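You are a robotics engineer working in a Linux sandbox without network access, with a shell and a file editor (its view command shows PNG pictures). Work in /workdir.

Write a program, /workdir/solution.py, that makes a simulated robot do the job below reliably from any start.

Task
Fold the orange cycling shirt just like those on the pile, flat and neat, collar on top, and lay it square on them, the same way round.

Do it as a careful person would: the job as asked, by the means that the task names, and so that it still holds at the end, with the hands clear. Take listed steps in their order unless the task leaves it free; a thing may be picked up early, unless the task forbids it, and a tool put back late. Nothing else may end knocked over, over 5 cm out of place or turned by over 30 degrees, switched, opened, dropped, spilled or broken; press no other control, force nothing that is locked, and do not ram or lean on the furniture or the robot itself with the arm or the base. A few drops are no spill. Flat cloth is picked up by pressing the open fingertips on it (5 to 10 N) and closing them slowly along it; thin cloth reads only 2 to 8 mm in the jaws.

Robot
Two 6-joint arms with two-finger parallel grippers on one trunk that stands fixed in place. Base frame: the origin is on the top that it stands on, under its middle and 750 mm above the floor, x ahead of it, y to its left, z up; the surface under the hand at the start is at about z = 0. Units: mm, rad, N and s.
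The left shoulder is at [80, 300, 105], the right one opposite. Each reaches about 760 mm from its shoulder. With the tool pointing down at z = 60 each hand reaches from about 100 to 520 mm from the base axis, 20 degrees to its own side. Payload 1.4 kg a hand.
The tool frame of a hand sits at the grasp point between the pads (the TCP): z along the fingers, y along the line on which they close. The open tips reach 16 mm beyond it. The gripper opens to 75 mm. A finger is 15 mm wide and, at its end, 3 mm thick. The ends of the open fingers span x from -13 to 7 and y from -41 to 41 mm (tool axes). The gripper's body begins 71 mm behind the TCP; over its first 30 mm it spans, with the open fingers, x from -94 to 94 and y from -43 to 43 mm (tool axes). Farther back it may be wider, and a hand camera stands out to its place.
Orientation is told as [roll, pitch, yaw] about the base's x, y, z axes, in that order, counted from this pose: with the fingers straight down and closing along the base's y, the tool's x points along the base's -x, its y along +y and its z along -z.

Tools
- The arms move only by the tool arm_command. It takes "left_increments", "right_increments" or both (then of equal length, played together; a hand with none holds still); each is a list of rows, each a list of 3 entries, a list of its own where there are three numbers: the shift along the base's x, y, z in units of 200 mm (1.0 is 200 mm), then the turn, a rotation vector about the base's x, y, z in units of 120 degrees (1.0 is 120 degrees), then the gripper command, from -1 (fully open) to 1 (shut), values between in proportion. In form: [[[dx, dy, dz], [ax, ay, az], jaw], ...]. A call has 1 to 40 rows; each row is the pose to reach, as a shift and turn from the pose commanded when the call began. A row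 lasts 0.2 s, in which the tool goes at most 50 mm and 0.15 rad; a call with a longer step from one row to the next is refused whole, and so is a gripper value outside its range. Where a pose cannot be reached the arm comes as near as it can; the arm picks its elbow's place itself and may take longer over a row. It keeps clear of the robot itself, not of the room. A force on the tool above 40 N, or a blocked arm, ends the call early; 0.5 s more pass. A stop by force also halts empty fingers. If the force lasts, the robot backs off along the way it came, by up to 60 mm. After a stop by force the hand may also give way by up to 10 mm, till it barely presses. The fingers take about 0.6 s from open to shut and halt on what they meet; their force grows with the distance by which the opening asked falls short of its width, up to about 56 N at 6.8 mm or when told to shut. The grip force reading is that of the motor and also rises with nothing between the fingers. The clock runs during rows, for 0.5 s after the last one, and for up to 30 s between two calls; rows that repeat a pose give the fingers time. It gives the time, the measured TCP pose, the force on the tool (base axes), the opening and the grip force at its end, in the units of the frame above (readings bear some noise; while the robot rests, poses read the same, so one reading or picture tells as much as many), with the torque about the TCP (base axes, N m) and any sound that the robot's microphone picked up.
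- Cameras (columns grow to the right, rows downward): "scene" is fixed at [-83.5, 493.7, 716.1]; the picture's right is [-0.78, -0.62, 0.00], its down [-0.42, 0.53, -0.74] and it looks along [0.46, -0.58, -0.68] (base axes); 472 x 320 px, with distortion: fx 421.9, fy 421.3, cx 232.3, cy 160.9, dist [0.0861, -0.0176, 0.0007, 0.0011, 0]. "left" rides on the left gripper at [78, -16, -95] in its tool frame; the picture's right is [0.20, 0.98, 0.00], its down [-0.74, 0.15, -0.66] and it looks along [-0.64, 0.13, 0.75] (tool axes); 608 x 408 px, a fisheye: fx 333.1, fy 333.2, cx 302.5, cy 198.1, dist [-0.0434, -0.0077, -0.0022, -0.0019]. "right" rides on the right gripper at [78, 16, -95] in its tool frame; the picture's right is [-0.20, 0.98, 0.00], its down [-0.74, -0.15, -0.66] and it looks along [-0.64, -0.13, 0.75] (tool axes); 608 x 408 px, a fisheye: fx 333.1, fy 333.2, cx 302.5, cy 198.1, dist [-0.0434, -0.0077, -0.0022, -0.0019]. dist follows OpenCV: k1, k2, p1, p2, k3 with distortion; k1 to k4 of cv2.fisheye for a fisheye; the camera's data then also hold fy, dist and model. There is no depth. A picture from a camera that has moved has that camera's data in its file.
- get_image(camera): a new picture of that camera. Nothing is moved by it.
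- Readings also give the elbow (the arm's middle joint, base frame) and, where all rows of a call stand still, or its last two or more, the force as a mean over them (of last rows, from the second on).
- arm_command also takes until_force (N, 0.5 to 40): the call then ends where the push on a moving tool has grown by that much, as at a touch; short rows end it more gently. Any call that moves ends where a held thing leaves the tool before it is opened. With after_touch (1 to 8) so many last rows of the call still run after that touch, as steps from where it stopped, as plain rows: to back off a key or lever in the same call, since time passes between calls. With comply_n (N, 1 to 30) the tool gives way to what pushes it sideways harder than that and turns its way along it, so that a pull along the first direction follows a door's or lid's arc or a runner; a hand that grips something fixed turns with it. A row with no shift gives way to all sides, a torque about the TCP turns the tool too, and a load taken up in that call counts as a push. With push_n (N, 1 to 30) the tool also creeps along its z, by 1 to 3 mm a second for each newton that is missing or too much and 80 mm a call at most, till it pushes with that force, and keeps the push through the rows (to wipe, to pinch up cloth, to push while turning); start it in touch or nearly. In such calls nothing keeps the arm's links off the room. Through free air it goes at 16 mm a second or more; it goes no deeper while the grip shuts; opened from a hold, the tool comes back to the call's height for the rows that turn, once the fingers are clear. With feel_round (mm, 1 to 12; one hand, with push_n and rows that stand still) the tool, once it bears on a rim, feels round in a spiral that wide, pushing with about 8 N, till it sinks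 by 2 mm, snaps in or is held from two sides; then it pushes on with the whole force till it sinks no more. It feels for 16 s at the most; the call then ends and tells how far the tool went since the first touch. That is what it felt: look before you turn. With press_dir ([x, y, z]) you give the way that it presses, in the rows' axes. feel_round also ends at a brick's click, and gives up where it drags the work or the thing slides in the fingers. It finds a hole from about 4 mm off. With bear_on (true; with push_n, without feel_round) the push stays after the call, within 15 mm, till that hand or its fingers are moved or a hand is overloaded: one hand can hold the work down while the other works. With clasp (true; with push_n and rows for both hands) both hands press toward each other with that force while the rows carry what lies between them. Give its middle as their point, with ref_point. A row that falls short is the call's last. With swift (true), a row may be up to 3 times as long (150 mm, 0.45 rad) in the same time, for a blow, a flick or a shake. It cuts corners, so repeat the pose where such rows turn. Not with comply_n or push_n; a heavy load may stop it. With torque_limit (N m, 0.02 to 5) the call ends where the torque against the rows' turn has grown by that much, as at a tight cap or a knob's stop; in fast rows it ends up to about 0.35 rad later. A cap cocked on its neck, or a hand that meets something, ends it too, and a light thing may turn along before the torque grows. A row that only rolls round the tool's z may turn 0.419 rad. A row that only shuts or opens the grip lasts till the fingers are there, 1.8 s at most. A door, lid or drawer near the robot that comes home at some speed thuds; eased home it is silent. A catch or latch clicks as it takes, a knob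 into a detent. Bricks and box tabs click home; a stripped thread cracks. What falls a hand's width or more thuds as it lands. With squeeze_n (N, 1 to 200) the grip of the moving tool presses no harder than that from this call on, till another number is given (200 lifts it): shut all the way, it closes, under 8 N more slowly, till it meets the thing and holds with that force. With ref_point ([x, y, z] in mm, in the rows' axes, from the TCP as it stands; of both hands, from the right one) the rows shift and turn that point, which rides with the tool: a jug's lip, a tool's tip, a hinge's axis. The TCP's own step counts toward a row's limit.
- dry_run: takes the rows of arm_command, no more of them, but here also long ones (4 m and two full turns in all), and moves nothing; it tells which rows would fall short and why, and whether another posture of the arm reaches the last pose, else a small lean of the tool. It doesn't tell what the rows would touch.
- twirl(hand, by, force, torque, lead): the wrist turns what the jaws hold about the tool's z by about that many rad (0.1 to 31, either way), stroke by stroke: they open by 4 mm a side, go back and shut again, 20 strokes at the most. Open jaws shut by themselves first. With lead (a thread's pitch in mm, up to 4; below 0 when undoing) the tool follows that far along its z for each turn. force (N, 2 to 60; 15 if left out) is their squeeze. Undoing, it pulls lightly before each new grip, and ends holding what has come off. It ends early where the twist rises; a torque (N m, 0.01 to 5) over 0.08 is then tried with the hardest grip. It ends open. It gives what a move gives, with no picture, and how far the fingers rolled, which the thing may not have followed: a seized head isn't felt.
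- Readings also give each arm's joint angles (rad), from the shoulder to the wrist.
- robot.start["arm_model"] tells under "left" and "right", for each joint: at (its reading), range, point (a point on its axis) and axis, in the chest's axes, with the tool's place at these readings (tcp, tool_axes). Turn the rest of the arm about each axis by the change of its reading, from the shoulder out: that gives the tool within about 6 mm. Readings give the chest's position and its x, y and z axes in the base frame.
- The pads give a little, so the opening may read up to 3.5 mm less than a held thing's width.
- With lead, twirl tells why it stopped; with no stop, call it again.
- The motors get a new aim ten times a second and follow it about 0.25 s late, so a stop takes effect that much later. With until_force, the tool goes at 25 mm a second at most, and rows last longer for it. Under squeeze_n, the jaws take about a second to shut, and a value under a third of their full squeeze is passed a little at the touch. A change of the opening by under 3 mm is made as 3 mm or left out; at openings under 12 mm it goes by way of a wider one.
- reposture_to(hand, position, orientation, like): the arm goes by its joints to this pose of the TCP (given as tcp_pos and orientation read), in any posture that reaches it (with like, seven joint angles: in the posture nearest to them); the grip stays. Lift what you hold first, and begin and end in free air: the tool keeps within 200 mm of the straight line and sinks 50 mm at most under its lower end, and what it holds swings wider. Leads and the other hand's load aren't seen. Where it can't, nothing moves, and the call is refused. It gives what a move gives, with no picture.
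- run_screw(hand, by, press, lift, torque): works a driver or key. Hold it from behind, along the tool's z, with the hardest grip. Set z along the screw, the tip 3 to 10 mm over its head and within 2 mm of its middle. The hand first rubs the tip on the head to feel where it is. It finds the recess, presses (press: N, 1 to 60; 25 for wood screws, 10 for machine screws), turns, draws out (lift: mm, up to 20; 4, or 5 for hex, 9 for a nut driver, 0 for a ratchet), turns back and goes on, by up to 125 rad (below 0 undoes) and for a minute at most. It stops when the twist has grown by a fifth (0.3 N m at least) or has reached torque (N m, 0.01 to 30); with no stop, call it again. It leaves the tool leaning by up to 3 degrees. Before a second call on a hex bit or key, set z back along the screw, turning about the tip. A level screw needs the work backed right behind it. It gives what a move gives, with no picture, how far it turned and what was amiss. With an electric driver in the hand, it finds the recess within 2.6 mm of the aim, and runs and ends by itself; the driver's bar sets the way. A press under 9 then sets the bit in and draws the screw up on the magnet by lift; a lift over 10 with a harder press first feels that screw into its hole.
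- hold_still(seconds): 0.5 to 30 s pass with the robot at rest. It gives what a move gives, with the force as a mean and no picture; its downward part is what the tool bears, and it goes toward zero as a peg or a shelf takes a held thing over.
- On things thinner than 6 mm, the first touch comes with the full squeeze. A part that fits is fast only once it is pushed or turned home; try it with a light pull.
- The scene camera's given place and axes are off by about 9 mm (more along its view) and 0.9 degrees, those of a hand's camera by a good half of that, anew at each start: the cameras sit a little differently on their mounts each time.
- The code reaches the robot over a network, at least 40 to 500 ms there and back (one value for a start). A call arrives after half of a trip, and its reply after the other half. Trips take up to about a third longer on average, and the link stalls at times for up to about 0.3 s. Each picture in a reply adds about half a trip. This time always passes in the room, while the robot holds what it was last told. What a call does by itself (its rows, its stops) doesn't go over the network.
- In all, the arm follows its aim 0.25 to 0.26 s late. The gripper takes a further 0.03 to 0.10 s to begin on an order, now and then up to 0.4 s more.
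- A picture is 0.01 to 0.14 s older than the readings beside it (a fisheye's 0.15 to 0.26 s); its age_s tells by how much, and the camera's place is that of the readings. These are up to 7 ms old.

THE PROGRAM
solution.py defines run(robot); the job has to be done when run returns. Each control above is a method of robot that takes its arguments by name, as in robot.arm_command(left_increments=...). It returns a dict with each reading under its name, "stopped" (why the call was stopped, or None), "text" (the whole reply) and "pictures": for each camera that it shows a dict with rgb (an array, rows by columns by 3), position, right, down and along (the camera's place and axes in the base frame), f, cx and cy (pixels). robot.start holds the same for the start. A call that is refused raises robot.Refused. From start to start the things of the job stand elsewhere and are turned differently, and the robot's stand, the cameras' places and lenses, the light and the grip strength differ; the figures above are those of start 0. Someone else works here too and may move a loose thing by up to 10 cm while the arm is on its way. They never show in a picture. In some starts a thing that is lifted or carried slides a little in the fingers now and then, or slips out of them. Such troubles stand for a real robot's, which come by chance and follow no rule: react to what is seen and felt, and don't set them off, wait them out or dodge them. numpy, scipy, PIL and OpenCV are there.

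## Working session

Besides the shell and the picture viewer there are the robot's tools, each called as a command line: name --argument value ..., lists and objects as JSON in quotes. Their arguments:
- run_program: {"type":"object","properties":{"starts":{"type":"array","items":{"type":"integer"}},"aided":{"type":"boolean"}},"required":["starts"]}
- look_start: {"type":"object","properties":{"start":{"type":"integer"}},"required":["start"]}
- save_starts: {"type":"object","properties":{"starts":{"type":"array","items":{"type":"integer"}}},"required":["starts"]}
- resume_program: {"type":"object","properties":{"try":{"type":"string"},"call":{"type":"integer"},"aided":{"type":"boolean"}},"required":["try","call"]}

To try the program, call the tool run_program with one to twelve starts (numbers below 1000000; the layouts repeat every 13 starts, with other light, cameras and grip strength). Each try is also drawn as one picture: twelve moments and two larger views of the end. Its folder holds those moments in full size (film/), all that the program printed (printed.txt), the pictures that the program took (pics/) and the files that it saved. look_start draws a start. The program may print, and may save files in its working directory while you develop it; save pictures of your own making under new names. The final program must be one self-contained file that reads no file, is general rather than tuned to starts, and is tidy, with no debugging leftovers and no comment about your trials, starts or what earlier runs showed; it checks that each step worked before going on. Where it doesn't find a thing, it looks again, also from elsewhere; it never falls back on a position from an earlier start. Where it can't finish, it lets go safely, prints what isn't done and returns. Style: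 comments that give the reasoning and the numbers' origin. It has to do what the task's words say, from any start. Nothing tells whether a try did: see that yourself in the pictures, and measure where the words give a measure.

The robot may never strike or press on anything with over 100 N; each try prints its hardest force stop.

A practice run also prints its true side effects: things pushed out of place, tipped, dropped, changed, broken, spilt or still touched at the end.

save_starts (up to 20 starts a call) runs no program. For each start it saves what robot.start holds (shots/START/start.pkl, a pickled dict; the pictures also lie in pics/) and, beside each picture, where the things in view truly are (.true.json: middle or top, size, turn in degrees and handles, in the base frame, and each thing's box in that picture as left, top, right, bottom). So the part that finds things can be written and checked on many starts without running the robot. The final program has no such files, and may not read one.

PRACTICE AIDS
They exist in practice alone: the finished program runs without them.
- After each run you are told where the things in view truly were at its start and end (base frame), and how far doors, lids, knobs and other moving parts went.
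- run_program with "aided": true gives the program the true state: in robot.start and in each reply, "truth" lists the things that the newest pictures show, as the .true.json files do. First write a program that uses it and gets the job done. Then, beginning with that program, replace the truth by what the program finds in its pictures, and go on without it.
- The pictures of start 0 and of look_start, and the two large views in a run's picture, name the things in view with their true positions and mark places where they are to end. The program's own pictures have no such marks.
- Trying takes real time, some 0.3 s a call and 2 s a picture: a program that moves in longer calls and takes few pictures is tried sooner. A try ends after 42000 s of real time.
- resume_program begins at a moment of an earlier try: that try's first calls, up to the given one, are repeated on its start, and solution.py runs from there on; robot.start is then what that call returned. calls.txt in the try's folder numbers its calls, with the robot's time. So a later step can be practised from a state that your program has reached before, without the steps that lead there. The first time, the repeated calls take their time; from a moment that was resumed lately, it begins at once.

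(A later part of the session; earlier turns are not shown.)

```bash
cd /workdir; cat src/d_job.py
```

```text
# ---------------------------------------------------------------- handling cloth

PINCH_FORCE = 10    # the upper end of the force with which flat cloth is to be picked up
SLIDE_FORCE = 8     # the pads then hold the cloth far better than the table does
EMPTY = 0.5         # jaws that hold nothing read less than this
ONE_PLY = 1.55      # one ply, doubled by the pinch, reads 1.3 in the jaws; the shirt's two read 2.4 or more
TOO_THICK = 14      # the folded shirt reads 8 at most, so more than this is something else
HALF_SPAN = 62      # two hands that lean 20 degrees apart can pinch twice this from each other


def arc(start, end, headings, height, z_end, shares, bulge=(0, 0)):
    """Goals that turn a flap over, at these shares of the way and at its end. Cloth does not stretch,
    so the height must keep the tips inside the half circle about the crease."""
    return [aim_at(start + (end - start) * f + np.sin(np.pi * f) * np.asarray(bulge),
                   10 + (z_end - 10) * f + (height - (10 + z_end) / 2) * np.sin(np.pi * f)**0.8,
                   headings[0] + (headings[1] - headings[0]) * f) for f in (*shares, 1.0)]


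def flat(shifts):
    """Shifts along the table, in three dimensions."""
    return np.pad(np.atleast_2d(shifts), ((0, 0), (0, 1)))


def amend(ways, i, shifts):
    for arm, q in shifted(step_of(ways, i), flat(shifts)).items():
        ways[arm][i] = q


def pressing(step, newtons):
    return {arm: arm.pressed(q, newtons) for arm, q in step.items()}


def aimed(arms):
    return {arm: arm.aimed_posture() for arm in arms}


def holding(arms, least=EMPTY, most=np.inf):
    return all(arm.opening < 5 and least < arm.read("finger_gap") < most for arm in arms)


def hover(grips, opening):
    """Brings the open fingertips 55 mm over their grips. Of two hands, the higher one goes first."""
    over = shifted(grips, [0, 0, 55], True)
    high = shifted(over, [0, 0, 55])
    for arm in sorted(grips, key=lambda arm: -arm.tip()[0][2]):
        arm.travel(high[arm], opening=opening)
    if move(through(over), 40, opening):
        raise Trouble("a hand could not get down to the table")
    note("hover", *grips)


def set_down(grips):
    """Lowers the fingertips till they touch. Returns by how much each is higher than planned."""
    depths = np.array([[0, 0, arm.tip(q)[0][2] - arm.lowest(q) - 4] for arm, q in grips.items()])
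    # The table may be 10 mm higher than the readings have it, so the last 21 mm go at a third of the speed.
    high, low = (shifted(grips, depths + [0, 0, z], True) for z in (21, 0))
    move({arm: np.linspace(high[arm], low[arm], 5) for arm in grips}, 16, touching=True)
    return [[0, 0, arm.tip()[0][2] - arm.tip(q)[0][2]] for arm, q in grips.items()]


def pinch(grips, opening, least):
    """Presses the hovering fingertips on the cloth, closes them slowly and lifts a little. Tells
    whether each hand has cloth, thicker than `least`, and nothing else."""
    touch = shifted(grips, set_down(grips), True)
    # A slight tremor in the force keeps the joints from sticking.
    rows = through(*(pressing(touch, PINCH_FORCE + 0.6 * (-1)**i) for i in range(15)))
    move(rows, 16, [opening, *np.linspace(opening, 0, 13), 0], touching=True)
    note("shut", *grips)
    if not holding(grips, most=TOO_THICK):
        return False
    move(through(shifted(grips, [0, 0, 24], True)), 14, 0)
    note("pinched", *grips)
    return holding(grips, least)


def rise(arms):
    """Up to 120 mm at least, from where a quick move clears the pile; two hands also draw apart."""
    now = aimed(arms)
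    tips = np.array([arm.tip(q)[0] for arm, q in now.items()])
    up = np.outer(np.maximum(45, 120 - tips[:, 2]), [0, 0, 1])
    move(through(shifted(now, up / 2), shifted(now, up + (tips - tips.mean(0)) * [0.25, 0.25, 0])), 35)


def let_go(arms, forward=(0, 0), opening=30, iron=0):
    """Opens while moving on by `forward`, half the opening or more, so that no finger rakes the flap
    back, strokes it flat for another `iron` mm and rises."""
    now, forward = aimed(arms), at(forward, 0)
    clear = forward + iron * unit(forward)
    steps = [shifted(now, by) for by in (forward / 2, forward, clear, clear + [0, 0, 14])]
    move(through(*steps), 15, [opening / 2] + [opening] * 3)
    rise(arms)


def let_down(arms):
    """Lowers what the hands hold, to just over the pile's height, and lets go."""
    now = aimed(arms)
    move(through(shifted(now, [[0, 0, min(0, 75 - arm.tip(q)[0][2])] for arm, q in now.items()])), 25)
    let_go(arms)


def put_back(ways, reached):
    """Goes back the way the hands came, which lays the cloth as it was, and lets go."""
    if any(holding([arm]) for arm in ways):
        steps = [step_of(ways, i) for i in range(reached, 0, -1)]
        move(through(*steps, shifted(step_of(ways, 0), [0, 0, 12])), 25, 0)
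    let_down(ways)


def carry(ways, length, first, last=None, swift=False):
    """Moves held cloth along a part of the ways and says so, or else puts it back: if a hand has lost
    it or the way is barred."""
    lead = next(iter(ways))
    for _ in range(3):
        stopped = move({arm: way[first:last] for arm, way in ways.items()}, length, 0, swift=swift)
        if not stopped and holding(ways):
            return True
        first += int(np.argmin([np.linalg.norm(lead.tip(q)[0] - lead.tip()[0]) for q in ways[lead][first:last]]))
        note("stopped", stopped, first)
        if not holding(ways):
            break
    put_back(ways, first)
    return False


def displacement(arm, expected, z):
    """How far the cloth's edges round a hovering hand lie from the expected ones, as its own camera
    sees them, or None if they are not there at all."""
    seen = arm.picture().edges_near(arm.tip()[0][:2], 120, z)[::3]
    if len(seen) < 12:
        note("inplace", arm.hand, len(seen))
        return None
    tree = cKDTree(expected)
    # The small second term keeps the shift along a straight edge, which cannot be seen, at zero.
    # Counting from 100 makes the solver's relative nudges 1 mm, about the edge points' spacing.
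    fit = least_squares(lambda d: np.r_[tree.query(seen - d + 100)[0], 0.3 * (d - 100)], [100.0, 100.0],
                        loss="cauchy", f_scale=4, diff_step=0.01)
    note("inplace", arm.hand, len(seen), fit.x - 100, float(np.median(fit.fun[:-2])))
    return fit.x - 100 if np.median(fit.fun[:-2]) < 5 and np.linalg.norm(fit.x - 100) < 28 else None


def trailed(arms, collar, outline):
    """Where the strip's collar end has trailed to, as each hand's own camera sees it: a frame for
    each hand, or None. `outline` is that end's edge, in the frame `collar` where it is expected."""
    seen = [collar.local(arm.picture().edges_near(collar.world([-10, 0]), 170, 4))[::3] for arm in arms]
    seen, tree = [points[points[:, 0] < 95] for points in seen], cKDTree(outline)

    def frames(x):
        return [Frame(x[:2] + own, x[2]) for own in x[3:].reshape(2, 2)]

    def misfit(x):
        # The strip swings about its hem, 400 mm away, and the cameras disagree by a few mm only.
        return np.r_[np.concatenate([tree.query(f.local(points))[0] for f, points in zip(frames(x), seen)]),
                     0.1 * x[0], 0.2 * (x[1] + 400 * x[2]), 0.8 * x[3:]]

    fits = [least_squares(lambda x: misfit(x - 100), 100 + np.r_[u, v, -v / 400, 0, 0, 0, 0], loss="cauchy", f_scale=4,
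                          diff_step=[0.01, 0.01, 5e-5] + [0.01] * 4, x_scale=[1, 1, 0.01, 1, 1, 1, 1], max_nfev=30)
            for u in (-15, 15) for v in (-25, 0, 25)]
    fit = min(fits, key=lambda fit: fit.cost)
    note("trailed", [len(points) for points in seen], np.sum(fit.fun[:-6] < 4), fit.x - 100)
    if np.sum(fit.fun[:-6] < 4) <= 25 or np.abs(fit.x[:2] - 100).max() >= 55:
        return None
    return [collar.moved(f.origin, f.angle) for f in frames(fit.x - 100)]


def jaw_turn(arm, places, angles):
    """By how much the jaws must be turned off these bearings to pinch at these places. They have to be
    level, so a far hand can only lean about the line on which they close, and only with its wrist
    outward. It reaches 460 mm upright and, with that line across its reach, 85 mm more."""
    needed = np.arcsin(np.clip((arm.reach(places) - 460) / 85, 0, 1))
    off = arm.side * wrap(angles - bearing((places - arm.base).T))
    return arm.side * np.where(needed > 0, np.clip(needed - off, 0, np.pi / 2), 0)


# ---------------------------------------------------------------- making room

def placed(shape, origins, angles):
    """The shape's points for each of these origins and angles; a shape for each will do too."""
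    c, s = np.cos(angles)[:, None], np.sin(angles)[:, None]
    u, v = np.moveaxis(np.asarray(shape, float), -1, 0)
    return origins[:, None] + np.stack([c * u - s * v, s * u + c * v], -1)


def only(frame):
    return frame.origin[None], np.array([frame.angle])


def walked(frame, kinds, share):
    """Where the strip is after a share of these slides: the u at which it is pressed, the u about
    which it turns, how far it is drawn along and by how much it turns."""
    _, pivot, far, by = kinds.T
    by = share * by
    ahead = share * far * np.sinc(by / 2 / np.pi) * toward(frame.angle + by / 2)
    shifts = np.outer(frame.axes[0], pivot) + ahead - pivot * toward(frame.angle + by)
    return frame.origin + shifts.T, frame.angle + by


def pushed(pile, frame, kinds, share, gap):
    """Where the pile is after a share of these pushes (bearing in its frame, length, curvature), and
    the fingertips `gap` behind it. They slip along its side, so it only goes ahead, like a cart."""
    way, far, bend = kinds.T
    by = share * far * bend
    origins = frame.origin + (share * far * np.sinc(by / 2 / np.pi) * toward(frame.angle + way + by / 2)).T
    # Friction resists a curve with the force times 6000 mm^2 (between the values for a slab that bears
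    # evenly and at its corners) times the curvature; the fingertips stand that far off the middle.
    depth = np.where(np.abs(np.cos(way)) > 0.5, pile.length, pile.width) / 2 + 10 + gap
    tips = placed(np.c_[-depth, -6000 * bend][:, None], origins, frame.angle + way + by)[:, 0]
    return origins, frame.angle + by, tips


def best_move(frame, kinds, outcomes, cost):
    """The first of the one or two moves of these kinds that lead where `cost` is least, their own
    effort included, or None if it is best to stay."""
    plans = [(cost(*only(frame))[0], None)]
    ends, turns, efforts = outcomes(frame)
    for kind, end, angle, effort, left in zip(kinds, ends, turns, efforts, cost(ends, turns)):
        if np.isfinite(effort):
            then_ends, then_turns, then = outcomes(Frame(end, angle))
            plans.append((effort + min(left, 12 + (then + cost(then_ends, then_turns)).min()), kind))
    note("steps", float(plans[0][0]), float(min(p[0] for p in plans)))
    return min(plans, key=lambda p: p[0])[1]


# ---------------------------------------------------------------- the job

# The sleeves' creases, outward from the pile's edge. The turn of the cloth uses up some 10 mm of them.
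# The hem spreads by 15 mm a side while the shirt hangs, so it is aimed narrower, to stay hidden.
CREASE_AT_SHOULDER, CREASE_AT_HEM = 16, -28
HEM_DEPTH = 17      # the grips lie so far in from the hem: half the opening of 30 and a margin
HEM_SHORT = 25      # the pinched cloth unrolls when let go, so the hands stop so far short of the collar
HEM_IRON = 24       # and stroke on for that length
FOLD_OPENING = 44   # wide enough for one fingertip to stand beyond the fold, so that all layers are taken
FOLD_TAKEN = 33     # the shirt's length that is in and beyond the jaws when they hold the fold
DEPTHS = (0, 5, 5, 10, 10)
FOOT_ROOM = 42      # the hanging hem splays out by up to 35 mm, and must pass the pile's edge
FOOT_SHIFT = -4     # the hanging shirt's foot lies so many mm to the left of its grips' middle


class Job:
    def __init__(self, robot):
        self.robot = robot
        left, right = self.arms = [Arm(robot, hand) for hand in HANDS]
        left.other, right.other = right, left
        self.last = None        # the arm that last worked alone
        self.shirt = self.frame = self.outline = None   # the orange shirt's cut, its frame and its edge as last seen
        self.packet = self.pile = self.table = None
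        self.home = None        # where the pile stood, once it has been pushed
        self.doubted = False

    # ------------------------------------------------------------ choosing arms

    def alone(self, arm):
        arm.other.park()
        self.last = arm
        return arm

    def one_hand(self, choices, level=1, flipping=0):
        """The way of the arm that goes through one of these lists of goals with least strain."""
        plans = [plan({arm: goals}, level, flipping) for arm in self.arms for goals in choices
                 if max(arm.reach(goal.tip[:2]) for goal in goals) < 700]
        ways, cost = min(plans, key=lambda p: p[1] - 3 * (self.last in p[0]), default=(None, np.inf))
        if cost > 60:
            raise Trouble("neither hand reaches the place")
        note("plan", ways, cost)
        self.alone(*ways)
        return ways

    def two_hands(self, goals):
        """Both arms' ways through two lists of goals side by side, the left one first."""
        ways, cost = plan(dict(zip(self.arms, goals)))
        note("plan", ways, cost)
        if cost > 75:
            raise Trouble("the two hands do not reach the place together")
        return ways

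    def strain(self, u, origins, angles, far, near=220):
        """By how many mm two hands side by side, at this u in each of these frames, are outside the zone
        where they hardly need to lean: not too far, nor too near their own bases, the other arm's base or
        the mast, and with the right arm not swung outward."""
        grips = np.moveaxis(placed([(u, 70), (u, -70)], origins, angles), 1, 0)
        x, y = (grips[1] - self.arms[1].base).T
        excess = [-y - 0.1 * x]
        for arm, grip in zip(self.arms, grips):
            excess += [arm.reach(grip) - far, near - arm.reach(grip), near - 30 - arm.other.reach(grip),
                       near - 50 - np.hypot(*grip.T)]
        return np.linalg.norm(np.maximum(excess, 0), axis=0)

    def nearest_reach(self, points):
        return np.min([arm.reach(points) for arm in self.arms], axis=0)

    # ------------------------------------------------------------ looking

    def look(self, region, side=0):
        arm = min(self.arms, key=lambda arm: arm.reach(region.mean(0)) - 120 * (arm is self.last))
        return self.alone(arm).look(region, side)

    def other_side(self):
        """The side to which the last hand's wrist is not rolled, for a view from elsewhere."""
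        return -np.sign(self.last.posture()[5])

    def find_shirt(self, hint):
        """A view of the flat shirt and its rough frame, from over the hint or else from elsewhere."""
        for middle in [hint] + [(350, y) for y in (0, -280, 280)]:
< truncated lines 305-625 >
...ngth / 2
        return self.strain(half - 25, origins, angles, 505) + self.strain(-half - FOOT_ROOM, origins, angles, 500, 195)

    def pile_in_reach(self):
        """Leaning makes up for this much strain, which is better than to disturb the pile."""
        note("laystrain", self.lay_strain(*only(self.pile.frame)))
        return self.lay_strain(*only(self.pile.frame))[0] < 110

    def best_push(self, cost, shirt):
        """The push that best brings the pile toward a place that `cost` finds good, on the table and
        clear of the shirt if one is given, or None if the pile is best left alone."""
        pile = self.pile
        kinds = np.array(list(itertools.product(np.arange(4) * np.pi / 2, np.r_[30:120:15, 120:400:30],
                                                np.arange(-3, 4) / 1000)))

        def outcomes(frame):
            fine = np.ones(len(kinds), bool)
            for share, gap in ((0, 30), (0.5, 0), (1, 0)):
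                ends, turns, tips = pushed(pile, frame, kinds, share, gap)
                corners = placed(box(pile.length, pile.width), ends, turns)
                fine &= (self.nearest_reach(tips) > 210) & (self.nearest_reach(tips) < 540)
                fine &= self.table.margin(corners).min(1) > (0 if share else -10)
                if shirt:
                    fine &= (shirt.distance(corners).min(1) > 25) & (shirt.distance(ends) > pile.width / 2 + 25)
                    fine &= shirt.distance(tips) > 60
            return ends, turns, np.where(fine, 8 + 0.04 * kinds[:, 1] + 1500 * np.abs(kinds[:, 2]), np.inf)

        return best_move(pile.frame, kinds, outcomes, cost)

    def push_pile(self, kind):
        """Pushes the pile by its lowest shirt's edge. The fingertips must stay under the bulge of that
        edge and yet off the table, whose height reads up to 8 mm differently from place to place. So
        the push goes in legs of 150 mm at most, and each begins by feeling for the table."""
        pile, legs = self.pile, int(np.ceil(kind[1] / 150))
        goals, frames = [], []
        for leg, (part, gap) in itertools.product(range(legs), ((0, 30), (0, 12), (0.5, 0), (1, 0))):
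            (end,), (angle,), (tip,) = pushed(pile, pile.frame, kind[None], (leg + part) / legs, gap)
            ahead = toward(angle + kind[0])
            goals.append(aim_at(tip, 0, bearing(ahead) - np.pi / 2, 0.4 * ahead))
            frames.append(Frame(end, angle))
        note("goal", kind * [2 / np.pi, 1, 1000], end, float(np.degrees(wrap(angle))))
        # The fingers' edge on the camera's side is the steep one; the other would shove the upper shirts.
        ways = self.one_hand([goals], len(goals), 40)
        (arm, way), = ways.items()
        hover(shifted(step_of(ways, 0), [0, 0, 25]), 74)
        for i, (q, frame) in enumerate(zip(way, frames)):
            step = {arm: q}
            if i % 4 == 0:
                move(through(pressing(shifted(step, set_down(step), True), 6)), 16, touching=True)
                lift = height = np.clip(arm.lowest(), -10, 12) + Packet.THICKNESS / 4
                # Joint friction leaves a rising hand some 9 mm under its aim.
                move(through(shifted(step, [0, 0, height + 12], True)), 16)
                continue
            pile.frame = frame
            raised = shifted(step, [0, 0, lift + arm.tip(q)[0][2] - arm.lowest(q)], True)
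            if move(through(raised), 18, touching=True) or np.linalg.norm((arm.tip()[0] - arm.tip(q)[0])[:2]) > 25:
                break
            note("pushing", float(height), float(arm.lowest()), float(lift))
            lift += np.clip(0.7 * (height - arm.lowest()), -4, 4)
        back = shifted({arm: arm.posture()}, at(-25 * toward(pile.frame.angle + kind[0]), 8))
        move(through(back, shifted(back, [0, 0, 110])), 30)

    def draw_pile_near(self):
        """Brings the pile within both hands' reach, if it is not."""
        for _ in range(5):
            self.watch_pile()
            kind = None if self.pile_in_reach() else self.best_push(self.lay_strain, self.packet)
            if kind is None:
                return
            self.home = self.home or self.pile.frame
            self.push_pile(kind)
        raise Trouble("the pile could not be brought within reach")

    def put_pile_back(self):
        """Pushes the pile home to within half of the 50 mm allowed, a degree counting as 1.5 mm. With
        the shirt on top, it is followed by that."""
        def away(origins, angles):
            return np.linalg.norm(origins - self.home.origin, axis=1) + 90 * np.abs(wrap(angles - self.home.angle))

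        if not self.home:
            return
        stacked, under = self.packet.height > 0, self.packet.frame.seen(self.pile.frame)
        over = self.pile.frame.seen(self.packet.frame)
        for _ in range(5):
            kind = None if away(*only(self.pile.frame))[0] < 26 else self.best_push(away, not stacked and self.packet)
            if kind is None:
                break
            self.push_pile(kind)
            if stacked:
                self.packet.frame = self.pile.frame.moved(*over)
                self.watch_packet()
                self.pile.frame = self.packet.frame.moved(*under)
            else:
                self.watch_pile()
        shift, turned = self.home.seen(self.pile.frame)
        note("home", shift, turned)
        if np.linalg.norm(shift) > 50 or abs(turned) > np.radians(30):
            raise Trouble(f"the pile is {np.linalg.norm(shift):.0f} mm and {np.degrees(turned):.0f} degrees off its place")

    # ------------------------------------------------------------ stacking

    def turning_place(self):
        """A free place where the folded shirt, fold first to the robot, is in both hands' reach."""
        packet = self.packet
        # A far pile will be drawn to the middle, on its own side; the shirt makes room for that.
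        pile = self.pile.frame if self.pile_in_reach() else Frame([330, 90 * np.sign(self.pile.frame.origin[1])], 0)
        x, y, angles = (g.ravel() for g in np.meshgrid(np.arange(250, 480, 10), np.arange(-300, 301, 10),
                                                       np.radians(np.arange(-30, 41, 5))))
        origins, radius = np.c_[x, y], np.hypot(packet.length, packet.width) / 2
        room = np.minimum(self.table.margin(origins) + 10, self.pile.distance(origins, pile) - 20)
        cost = (self.strain(-packet.length / 2, origins, angles, 450, 250) + 5 * np.maximum(radius - room, 0)
                + 0.1 * np.linalg.norm(origins - packet.frame.origin, axis=1) + 30 * np.abs(wrap(angles - pile.angle)))
        note("goal", origins[np.argmin(cost)], float(np.degrees(angles[np.argmin(cost)])), float(cost.min()))
        return Frame(origins[np.argmin(cost)], angles[np.argmin(cost)] + np.pi)

    def turn_round(self):
        """Turns the folded shirt fold first to the robot. Hanging from there and laid down away from
        the robot, it comes to lie the other side up, as the pile's shirts do."""
        self.watch_pile()
        goal = self.turning_place()
        for _ in range(3):
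            start = self.packet.frame
            least = start.seen(goal)[1]
            # It gets to its place first, so as to have room for the rest of the turn.
            self.slide([[start.between(goal, min(1, 1.5 * s), swing * s) for s in np.linspace(0, 1, 7)]
                        for swing in (least, least - 2 * np.pi * np.sign(least)) if abs(swing) < 3.9],
                       6, (np.pi / 2, np.pi / 4, -np.pi / 4, 0))
            self.packet.frame = goal
            self.check_packet()
            shift, turned = goal.seen(self.packet.frame)
            if np.linalg.norm(shift) < 50 and abs(turned) < 0.5:
                return
        raise Trouble("the folded shirt does not slide with the hand")

    def lay_goals(self, deeper):
        """The hands' goals from the fold's corners to their place on the pile: the grip, three upward,
        three across, one down in front of the pile and six round its near edge. A `deeper` grip lies so
        many mm farther from the fold, and half as many from the side."""
        packet, pile = self.packet, self.pile
        local = packet.frame.local(self.outline)
        across = local[local[:, 0] > local[:, 0].max() - 60, 1]
        middle, half = (across.max() + across.min()) / 2, max(np.ptp(across) / 2 - 26, HALF_SPAN) - deeper / 2
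        # With the jaws' middle 8 mm in from the fold, the outer fingertip stands on the table.
        corners = packet.frame.world([(end_at(local, v, 1) - 8 - deeper, v) for v in (middle + half, middle - half)])
        fold = Frame(corners.mean(0), bearing(corners[0] - corners[1]) - np.pi / 2)
        swing = wrap(pile.frame.angle + np.pi - fold.angle)
        hang, edge = packet.length - FOLD_TAKEN - deeper, np.array([-pile.length / 2 - 4, pile.height])
        # A fold that is off square hangs the collar to one side, by 0.7 of what a stiff sheet would.
        skew = 0.7 * wrap(fold.angle - packet.frame.angle)
        aside = FOOT_SHIFT + skew * hang
        top, front, lifted = pile.height + hang + 28, edge[0] - FOOT_ROOM, fold.moved([-0.3 * hang, 0])
        # The fold rises toward the collar, so that the rest is peeled off the table and not dragged.
        steps = [(fold.between(lifted, s**1.5, 0), 20 + (top - 20) * s) for s in (0.15, 0.55, 1)]
        steps += [(lifted.between(pile.frame.moved([front, aside]), s, swing * s), top) for s in (0.33, 0.67, 1)]
        # Let down on its foot, the shirt would crumple. So it hangs 85 mm down the pile's side and is
        # drawn up over the edge, which keeps it taut and smooths it.
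        near, last = hang - 85, np.array([hang - packet.length / 2, pile.height + 12]) - edge
        steps.append((Frame(pile.frame.world([front, aside]), fold.angle + swing), pile.height + near))
        for s in (0.25, 0.45, 0.65, 0.8, 0.92, 1):
            angle, radius = s * np.arctan2(*last), near + (np.linalg.norm(last) - near) * s**1.5
            u, z = edge + radius * np.array([np.sin(angle), np.cos(angle)])
            v = aside + (FOOT_SHIFT / 2 - aside) * s
            steps.append((Frame(pile.frame.world([u, v]), fold.angle + swing - skew * s), z))
        # The hands lean apart and draw the fold 4 mm taut. In the pinch they also lean so that the outer
        # fingertip is lower, by the 6 mm that the pressed packet is thick. Hanging, the sleeves' weight
        # would swing the sides open; leaning 16 degrees more than in the pinch turns them back in.
        tilt = max(6 - deeper, 0) / FOLD_OPENING
        leans = np.interp(range(len(steps)), (0, 2, 6, 8, 11), (0.45, 0.75, 0.75, 0.65, 0.4))
        return [[aim_at(fold.world([0, side * half]), 2, fold.angle, [-tilt, -0.25 * side] @ fold.axes)]
                + [aim_at(f.world([0, side * (half + 2)]), z, f.angle, -lean * side * f.axes[1], 60)
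                   for (f, z), lean in zip(steps, leans)] for side in (-1, 1)]

    def pile_has_moved(self, views):
        """Whether a view shows the pile's edge well outside where it was. The shirt hides much of it,
        and from close by the edge of a pile that was left alone is good to 20 mm only."""
        pile, misses = self.pile, []
        for view in views:
            edges = [view.on_plane(rays, pile.height - Packet.THICKNESS / 2) for rays, _ in pile_edges(view) if len(rays) > 50]
            misses.append(min((np.percentile(pile.distance(edge), 90) for edge in edges), default=0))
        note("bare", np.array(misses))
        return max(misses) > 32

    def lay(self, deeper):
        """Lifts the folded shirt by the corners of its fold and lays it on the pile, or else leaves it
        where it was. Tells which."""
        packet = self.packet
        ways = self.two_hands(self.lay_goals(deeper))
        if not (self.take(ways, FOLD_OPENING, self.outline, 9, (1, 1, 0.5))
                and carry(ways, 28, 1, 4) and carry(ways, 22, 4, 7)):
            return False
        if self.pile_has_moved([arm.picture() for arm in self.arms]):
            put_back(ways, 6)
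            return False
        if not carry(ways, 18, 7):
            return False
        note("laid", *ways)
        let_go(ways, 16 * self.pile.frame.axes[0], 34, 16)
        self.packet = Packet(self.pile.frame, packet.length, packet.width, self.pile.height)
        return True

    def overhang(self):
        """By how much the shirt's edges miss the pile's at the most. The pile's outline, which rounds
        off, is 5 mm inside its full size."""
        pile, local = self.pile, self.pile.frame.local(self.outline)
        ends = [way * end_at(local, v, way) - pile.length / 2 - 5 for way in (-1, 1) for v in (-50, 50)]
        sides = [way * end_at(local[:, ::-1], u, way) - pile.width / 2 - 5 for way in (-1, 1) for u in (-70, 0, 80)]
        note("misfit", np.round(ends), np.round(sides), *self.pile.frame.seen(self.packet.frame))
        return np.abs(ends + sides).max()

    def stack(self):
        # A fingertip may slip off the packet's edge, so further tries bear more on the cloth.
        for deeper in DEPTHS:
            self.draw_pile_near()
            self.check_packet()
            if self.lay(deeper):
                break
        else:
            raise Trouble("the folded shirt could not be lifted")
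        self.watch_packet()
        if abs(self.pile.frame.seen(self.packet.frame)[1]) > np.pi / 4:
            raise Trouble("the shirt lies on the pile the wrong way round")
        overhang = self.overhang()
        if overhang > 25:       # what the task allows
            raise Trouble(f"the shirt's edge is {overhang:.0f} mm off the pile's")

    def free_hands(self):
        """Lets down whatever a hand still holds and lifts the hands from the table."""
        for arm in self.arms:
            if holding(self.arms):
                let_down(self.arms)
            elif holding([arm]) or arm.tip()[0][2] < 90:
                let_down([arm])

    def park(self):
        for arm in self.arms:
            arm.park()


def attempt(steps):
    """Runs these steps in turn; if one fails, says what is left undone and why."""
    for i, (_, step) in enumerate(steps):
        try:
            step()
        except Exception as trouble:    # whatever it is, the hands must still be got clear
            note("trouble")
            print(f"Not done: {', '.join(name for name, _ in steps[i:])} ({trouble}).")
            return


def run(robot):
    job = Job(robot)
    attempt([("finding the shirt and the pile", job.survey), ("folding the sides", job.fold_sides),
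             ("folding the hem up", job.fold_hem), ("turning the shirt round", job.turn_round),
             ("laying it square on the pile", job.stack)])
    for step in (("letting go", job.free_hands), ("putting the pile back", job.put_pile_back),
                 ("parking the arms", job.park)):
        attempt([step])
```

```bash
cd /workdir; sed -n 300,470p src/d_job.py
```

```text
        return -np.sign(self.last.posture()[5])

    def find_shirt(self, hint):
        """A view of the flat shirt and its rough frame, from over the hint or else from elsewhere."""
        for middle in [hint] + [(350, y) for y in (0, -280, 280)]:
            view = self.look(ring(middle, 250))
            points = view.flat_outline()
            if len(points) > 200:
                frame, misfit = find_flat_shirt(points)
                note("found", len(points), float(misfit))
                if misfit < 25:
                    return view, frame
        raise Trouble("the orange shirt was not found")

    def survey(self):
        """Measures the flat shirt, and by it the arms' errors, then the pile and the table."""
        views = [View(self.robot.start["pictures"][arm.hand], arm) for arm in self.arms]
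        seen = np.vstack([view.flat_outline() for view in views])
        hint = np.clip(np.median(seen, axis=0), [330, -260], [430, 260]) if len(seen) else (350, 0)
        for _ in range(3):
            view, frame = self.find_shirt(hint)
            views.append(view)
            outline = frame.world(along_line(Shirt().outline, 60))
            # Three views for each arm, with the wrist rolled to either side and as it is in a pinch,
            # tell the joints' errors apart.
            for arm in (view.arm, view.arm.other):
                self.alone(arm)
                if arm is not view.arm:
                    views.append(arm.look(outline))
                side, middle = self.other_side(), frame.world([200, 0]) - arm.base
                out = np.clip((np.linalg.norm(middle) - 420) / 400, 0, 0.6)
                arm.travel(np.array([-arm.side * bearing(middle), 0.1 + out, 1.5 - out, 1.43, np.pi / 2, 0]))
                views += [arm.picture(), arm.look(outline, side)]
            self.frame, self.shirt, misfit = calibrate(views, frame)
            note("calibrated", self, misfit)
            if misfit < 2:
                break
            # The views disagree, as they do if someone has moved the shirt in between.
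            views = []
            for arm in self.arms:
                arm.offsets, arm.mount = np.zeros((2, 6))
        else:
            raise Trouble("the orange shirt does not lie flat and still")
        self.find_pile(views)
        self.table = Table(views, self.pile)
        note("table", self)

    def find_pile(self, views):
        """Looks where the views hint at a pile, then all over the table, and adds its views to them."""
        places, tried = [(300, y) for y in (0, 250, -250, 480, -480)] + [(500, y) for y in (200, -200)], []
        least = 2 * Packet.THICKNESS
        for _ in range(10):
            hints = [np.median(view.on_plane(rays, 30), axis=0) for view in views[::-1] if view.shut
                     for rays, _ in pile_edges(view) if len(rays) > 100]
            fresh = [np.array(p, float) for p in hints + places if p[0] > 120 and self.nearest_reach(p) < 560
                     and all(np.linalg.norm(p - old) > 60 for old in tried)]
            if not fresh:
                break
            tried.append(fresh[0])
            views.append(self.look(ring(fresh[0], 190)))
            first = see_pile(views[-1], least)
            if not first:
                continue
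            views.append(self.last.look(ring(first.frame.origin, 170), self.other_side()))
            second = see_pile(views[-1], least)
            self.pile = second and see_pile(views[-1], pile_height(views[-2:], (first, second), self.shirt))
            if self.pile:
                for arm in self.arms:
                    arm.pile = self.pile
                note("pile", self)
                return
        raise Trouble("the pile of folded shirts was not found")

    def watch_pile(self):
        """Brings the pile's frame up to date, if need be by a wider view and one from elsewhere."""
        side = 0
        for radius in (170, 280, 280):
            view = self.look(ring(self.pile.frame.origin, radius), side)
            seen = see_pile(view, self.pile.height)
            # Nobody turns it round, so one that seems to be is partly covered.
            if seen and abs(self.pile.frame.seen(seen.frame)[1]) < np.pi / 2:
                self.pile.frame = seen.frame
                note("pile", self, view)
                return
            side = self.other_side()
        raise Trouble("the pile is no longer to be seen")

    def see_shirt(self, region, z):
        """Finds the whole outline of the orange cloth, if need be by a wider view from elsewhere."""
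        side, middle = 0, region.mean(0)
        region = region - middle
        for wider in (1, 1.2, 1.6):
            view = self.look(middle + wider * region, side)
            edge = view.shirt_edge()
            if edge is not None:
                rays, own, _ = edge
                self.outline = view.on_plane(rays[own], z)
                if own.mean() > 0.8 or wider > 1.5:
                    return view
                middle = (self.outline.min(0) + self.outline.max(0)) / 2
            side = self.other_side()
        raise Trouble("the orange shirt is no longer to be seen")

    def watch_shirt(self, folded):
        """Brings the shirt's frame up to date by the edges that stay in place when these sides are
        folded: the collar, the middle of the hem and any other side."""
        half, length = self.shirt.half, self.shirt.length
        across = [0] + [side * (150 if side in folded else 260) for side in (1, -1)]
        view = self.see_shirt(self.frame.world([(u, v) for u in (-30, 120, 280, length + 20) for v in across]), 4)
        marks = [along_line(np.vstack([half[3::-1], half[1:4] * [1, -1]]), 3),
                 along_line([(length, -60), (length, 60)], 6)]
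        marks += [along_line(half[4:] * [1, side], 25) for side in (1, -1) if side not in folded]
        self.frame = follow(self.frame, np.vstack(marks), self.outline, view)
        note("watch", self, view)

    def watch_packet(self):
        """Measures the folded shirt anew. Its edge lies 9 mm over what it rests on."""
        view = self.see_shirt(ring(self.packet.frame.origin, 170), self.packet.height + 9)
        self.packet = refit_packet(self.outline, self.packet)
        note("packet", self, view)
        return view

    def check_packet(self):
        self.watch_packet()
        if max(abs(self.packet.length - self.pile.length), abs(self.packet.width - self.pile.width)) > 60:
            raise Trouble("the shirt has not the shape of a folded one")

    # ------------------------------------------------------------ pinching and sliding

    def take(self, ways, opening, expected, z, shares, least=ONE_PLY):
        """Pinches the cloth at the start of the ways, or else leaves it and says so. Each hand first
        makes up for what its camera and its readings show it to be off, and by these shares of that
        in the next steps."""
        grips = step_of(ways, 0)
        hover(grips, opening)
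        seen = [displacement(arm, expected, z) for arm in grips]
        # Someone may have moved the cloth. If a fresh look has just confirmed its place, that counts.
        self.doubted = all(shift is None for shift in seen) and not self.doubted
        if self.doubted:
            rise(ways)
            return False
        shifts = np.array([(0 if shift is None else shift) + limit((arm.tip(q)[0] - arm.tip()[0])[:2], 10)
                           for shift, (arm, q) in zip(seen, grips.items())])
        grips = shifted(grips, flat(shifts), True)
        for arm, q in grips.items():
            ways[arm][0] = q
        for i, share in enumerate(shares, 1):
            amend(ways, i, share * shifts)
        move(through(shifted(grips, [0, 0, 32], True)), 30)
        if pinch(grips, opening, least):
            return True
        move(through(shifted(grips, [0, 0, 12])), 14)
        let_go(ways, opening=opening)
        return False

    def slide(self, paths, z, jaw_angles):
        """Slides the cloth with two wide-open fingertips pressed on it, through the frames of one of
        these paths and with the jaws at one of these angles to them."""
        ways = self.one_hand([[aim_at(f.origin, z, f.angle + angle) for f in path]
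                              for path in paths for angle in jaw_angles], len(paths[0]))
        (arm, way), = ways.items()
        hover({arm: way[0]}, 74)
        higher = set_down({arm: way[0]})
        steps = [shifted({arm: q}, higher, True) for q in way]
        move(through(*(pressing(step, SLIDE_FORCE) for step in steps[:1] + steps)), 16, touching=True)
        note("laid", arm)
        # The soft wrist trails its aim; making up for that at the end brings the load to its goal.
        (tip, tool), (wanted, wanted_tool) = arm.tip(), arm.tip(steps[-1][arm])
        goal = Goal(wanted + at(limit((wanted - tip)[:2], 25), 0),
                    2 * bearing(wanted_tool[:, 1]) - bearing(tool[:, 1]), wanted_tool[:, 2])
        move(through(pressing(solve({arm: goal}, steps[-1], True)[0], SLIDE_FORCE)), 10, touching=True)
```

```bash
cd /workdir; sed -n 470,630p src/d_job.py
```

```text
        move(through(pressing(solve({arm: goal}, steps[-1], True)[0], SLIDE_FORCE)), 10, touching=True)
        here = {arm: arm.posture()}
        move(through(pressing(here, SLIDE_FORCE / 2), shifted(here, [0, 0, 25]), shifted(here, [0, 0, 110])), 30)

    # ------------------------------------------------------------ folding the sides

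    def fold_sleeve(self, side, along):
        """Pinches a sleeve, so far along from its cuff's middle, and swings it and the shirt's side
        over the back."""
        f, cuff = self.frame, self.shirt.cuff * [1, side]
        inward = -side * normal(unit(cuff[1] - cuff[0]))
        crease = np.array([(0, side * (self.pile.width / 2 + CREASE_AT_SHOULDER)),
                           (self.shirt.length, side * (self.pile.width / 2 + CREASE_AT_HEM))])
        held = cuff.mean(0) + 20 * inward + along * unit(cuff[1] - cuff[0])
        # The pinch gathers 22 mm of cloth, so the hand stops that short of its grip's mirror image.
        back = mirror(held + inward, *crease) - mirror(held, *crease)
        target = mirror(held, *crease) + 22 * back
        heading = f.angle + bearing(inward)
        # A low, quick arc that bows toward the hem throws the side over instead of lifting the body.
        goals = arc(f.world(held), f.world(target), (heading, heading + wrap(bearing(-back) - bearing(inward))),
                    0.58 * np.linalg.norm(target - held) / 2, 14, (0.15, 0.4, 0.65, 0.88), 15 * f.axes[0])
        ways = self.one_hand([[aim_at(f.world(held), 2, heading)] + goals])
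        if (self.take(ways, 30, f.world(along_line(self.shirt.outline, 1)), 4, (1, 0.5))
                and carry(ways, 125, 1, -1, True) and carry(ways, 20, len(goals))):
            note("laid", *ways)
            let_go(ways, -15 * back @ f.axes, 24, 20)

    def fold_sides(self):
        folded = []
        for side in (1, -1):
            for along in (0, 0, 14, -14):
                self.fold_sleeve(side, along)
                self.watch_shirt(folded + [side])
                # Even the unfolded body, without its sleeve, would reach 75 mm beyond the pile's edge.
                if (side * self.frame.local(self.outline)[:, 1]).max() < self.pile.width / 2 + 50:
                    break
                self.watch_shirt(folded)
            else:
                raise Trouble("a sleeve could not be folded in")
            folded.append(side)

    # ------------------------------------------------------------ folding the hem

    def hem_strain(self, origins, angles):
        """`strain` for folding a strip whose collar lies so, and how far the hands then best draw it
        away from the robot between pinching its hem and folding. Held cloth lets them lean more."""
        hem, pulls = self.shirt.length - HEM_DEPTH, np.arange(10, 111, 10)
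        later = [self.strain(hem + pull, origins, angles, 590) + 0.05 * pull
                 + self.strain(pull + HEM_SHORT - 20 - HEM_IRON, origins, angles, 540, 190) for pull in pulls]
        askew = sum(np.abs(jaw_turn(arm, placed([(hem, arm.side * 70)], origins, angles)[:, 0], angles))
                    for arm in self.arms)
        return (self.strain(hem, origins, angles, 510) + 25 * askew + np.min(later, axis=0),
                pulls[np.argmin(later, axis=0)])

    def walk_strip(self):
        """Takes a step toward a free place where both hands reach both ends of the strip, if that is
        worth it, and says so. Slid by its middle the strip would buckle, so it is swung and drawn by
        one end at a time, about the place where the table's friction lets it turn of itself."""
        length = self.shirt.length
        corners = box(length + 10, self.pile.width + 8) + [length / 2 - 8, 0]
        edge = along_line(np.vstack([corners, corners[:1]]), 45)
        kinds = np.array([(press, pivot, np.sign(press - pivot) * far, by) for press, pivot in ((120, 350), (310, 78))
                          for far in range(0, 161, 20) for by in np.radians(np.arange(-45, 46, 5))])

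        def outcomes(frame):
            fine = self.nearest_reach(frame.world(kinds[:, :1] * [1, 0])) < 490
            for share in (0.35, 0.7, 1):
                ends, turns = walked(frame, kinds, share)
                points = placed(edge, ends, turns)
                fine &= (self.table.margin(points).min(1) > 0) & (self.pile.distance(points).min(1) > 25)
                # The mast and the arms' bases are about 35 mm in radius.
                fine &= np.minimum(self.nearest_reach(points), np.linalg.norm(points, axis=-1)).min(1) > 55
            return ends, turns, np.where(fine, 28 + 0.04 * np.abs(kinds[:, 2]) + 20 * np.abs(kinds[:, 3]), np.inf)

        def cost(origins, angles):
            room = self.pile.distance(placed(edge, origins, angles)).min(1)
            return self.hem_strain(origins, angles)[0] + np.maximum(50 - room, 0)

        kind = best_move(self.frame, kinds, outcomes, cost)
        if kind is None:
            return False
        path = [Frame(*(x[0] for x in walked(self.frame, kind[None], share))) for share in np.linspace(0, 1, 5)]
        note("goal", kind * [1, 1, 1, 57.3], path[-1].origin, float(np.degrees(path[-1].angle)))
        self.slide([[frame.moved([kind[0], 0]) for frame in path]], 4, (0, 0.5, -0.5, np.pi / 2))
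        self.frame = path[-1]
        return True

    def hem_goals(self):
        """The hands' goals for the half fold, the collar's frame and how far it gets drawn along. A
        slide may leave the strip bent, so each end is measured for itself."""
        u, length = self.frame.local(self.outline)[:, 0], self.shirt.length
        collar = square_up(self.outline[u < 0.55 * length], self.frame)
        collar = collar.moved([end_at(collar.local(self.outline), 0, -1), 0])
        hem = square_up(self.outline[u > 0.55 * length], self.frame.moved([length - 20, 0]))
        local = hem.local(self.outline)
        half = max(width_of(local[u > 0.55 * length]) / 2 - 19, HALF_SPAN)
        pull = self.hem_strain(*only(collar))[1][0]
        slack = 5       # of the pull goes into straightening the strip
        grips = [hem.world([end_at(local, arm.side * half, 1) - HEM_DEPTH, arm.side * half]) for arm in self.arms]
        note("strip", collar.origin, float(np.degrees(collar.angle)), *collar.seen(hem), float(half), pull)
        goals = []
        for arm, grip in zip(self.arms, grips):
            askew = float(jaw_turn(arm, grip, hem.angle))
            # Closing along the strip, the inner finger has itself drawn it on by half the opening.
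            own = hem.local(grip)[0] - hem.local(grips)[:, 0].mean() + 15 * (1 - np.cos(askew))
            drawn, target = collar.world([(collar.local(grips)[:, 0].mean() + own + pull, arm.side * half),
                                          (pull - slack + HEM_SHORT, arm.side * half)])
            # Turning the flap over mirrors a pinch that is askew.
            headings = collar.angle + askew, collar.angle - askew
            goals.append([aim_at(grip, 2, hem.angle + askew), aim_at(drawn - (pull - 3) * collar.axes[0], 24, headings[0]),
                          aim_at(drawn, 22, headings[0]),
                          *arc(drawn, target, headings, length / 4, 18, (0.1, 0.3, 0.55, 0.8, 0.93))])
        return goals, collar, pull - slack

    def fold_in_half(self, least):
        """Pinches the hem by its corners, draws the strip straight and lays the hem on the shoulders.
        Tells whether it got so far."""
        goals, collar, drawn = self.hem_goals()
        ways, outline = self.two_hands(goals), collar.local(self.outline)
        if not (self.take(ways, 30, self.outline, 4, (1, 1, 1, 0.7, 0.4), least) and carry(ways, 20, 1, 3)):
            return False
        self.frame = collar = collar.moved([drawn, 0])
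        if not carry(ways, 35, 3, 7):
            return False
        note("apex", *ways)
        # Just short of the shoulders, the hands look where those have got to.
        frames = trailed(self.arms, collar, outline[outline[:, 0] < 150])
        if frames:
            for i in (7, 8):
                tips = [arm.tip(ways[arm][i])[0][:2] for arm in self.arms]
                amend(ways, i, [f.world(collar.local(tip)) - tip for f, tip in zip(frames, tips)])
            collar = frames[0]
        if not carry(ways, 20, 7):
            return False
        note("laid", *ways)
        let_go(ways, -15 * collar.axes[0], 18, HEM_IRON)
        self.packet = Packet(collar.moved([self.shirt.length / 4, 0]), self.pile.length, self.pile.width)
        return True

    def fold_hem(self):
        for _ in range(4):
            if not self.walk_strip():
                break
            self.watch_shirt((1, -1))
        # The strip's top ply wraps the others, so it will do if two pinches have got no more.
        for least in (ONE_PLY, ONE_PLY, EMPTY, EMPTY, EMPTY):
            if self.fold_in_half(least):
                return self.check_packet()
            self.watch_shirt((1, -1))
        raise Trouble("the hem could not be pinched")

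    # ------------------------------------------------------------ moving the pile

    def lay_strain(self, origins, angles):
        """`strain` over a pile that stands so, from where the hands let go to where they come down."""
        half = self.pile.length / 2
        return self.strain(half - 25, origins, angles, 505) + self.strain(-half - FOOT_ROOM, origins, angles, 500, 195)

    def pile_in_reach(self):
        """Leaning makes up for this much strain, which is better than to disturb the pile."""
        note("laystrain", self.lay_strain(*only(self.pile.frame)))
```

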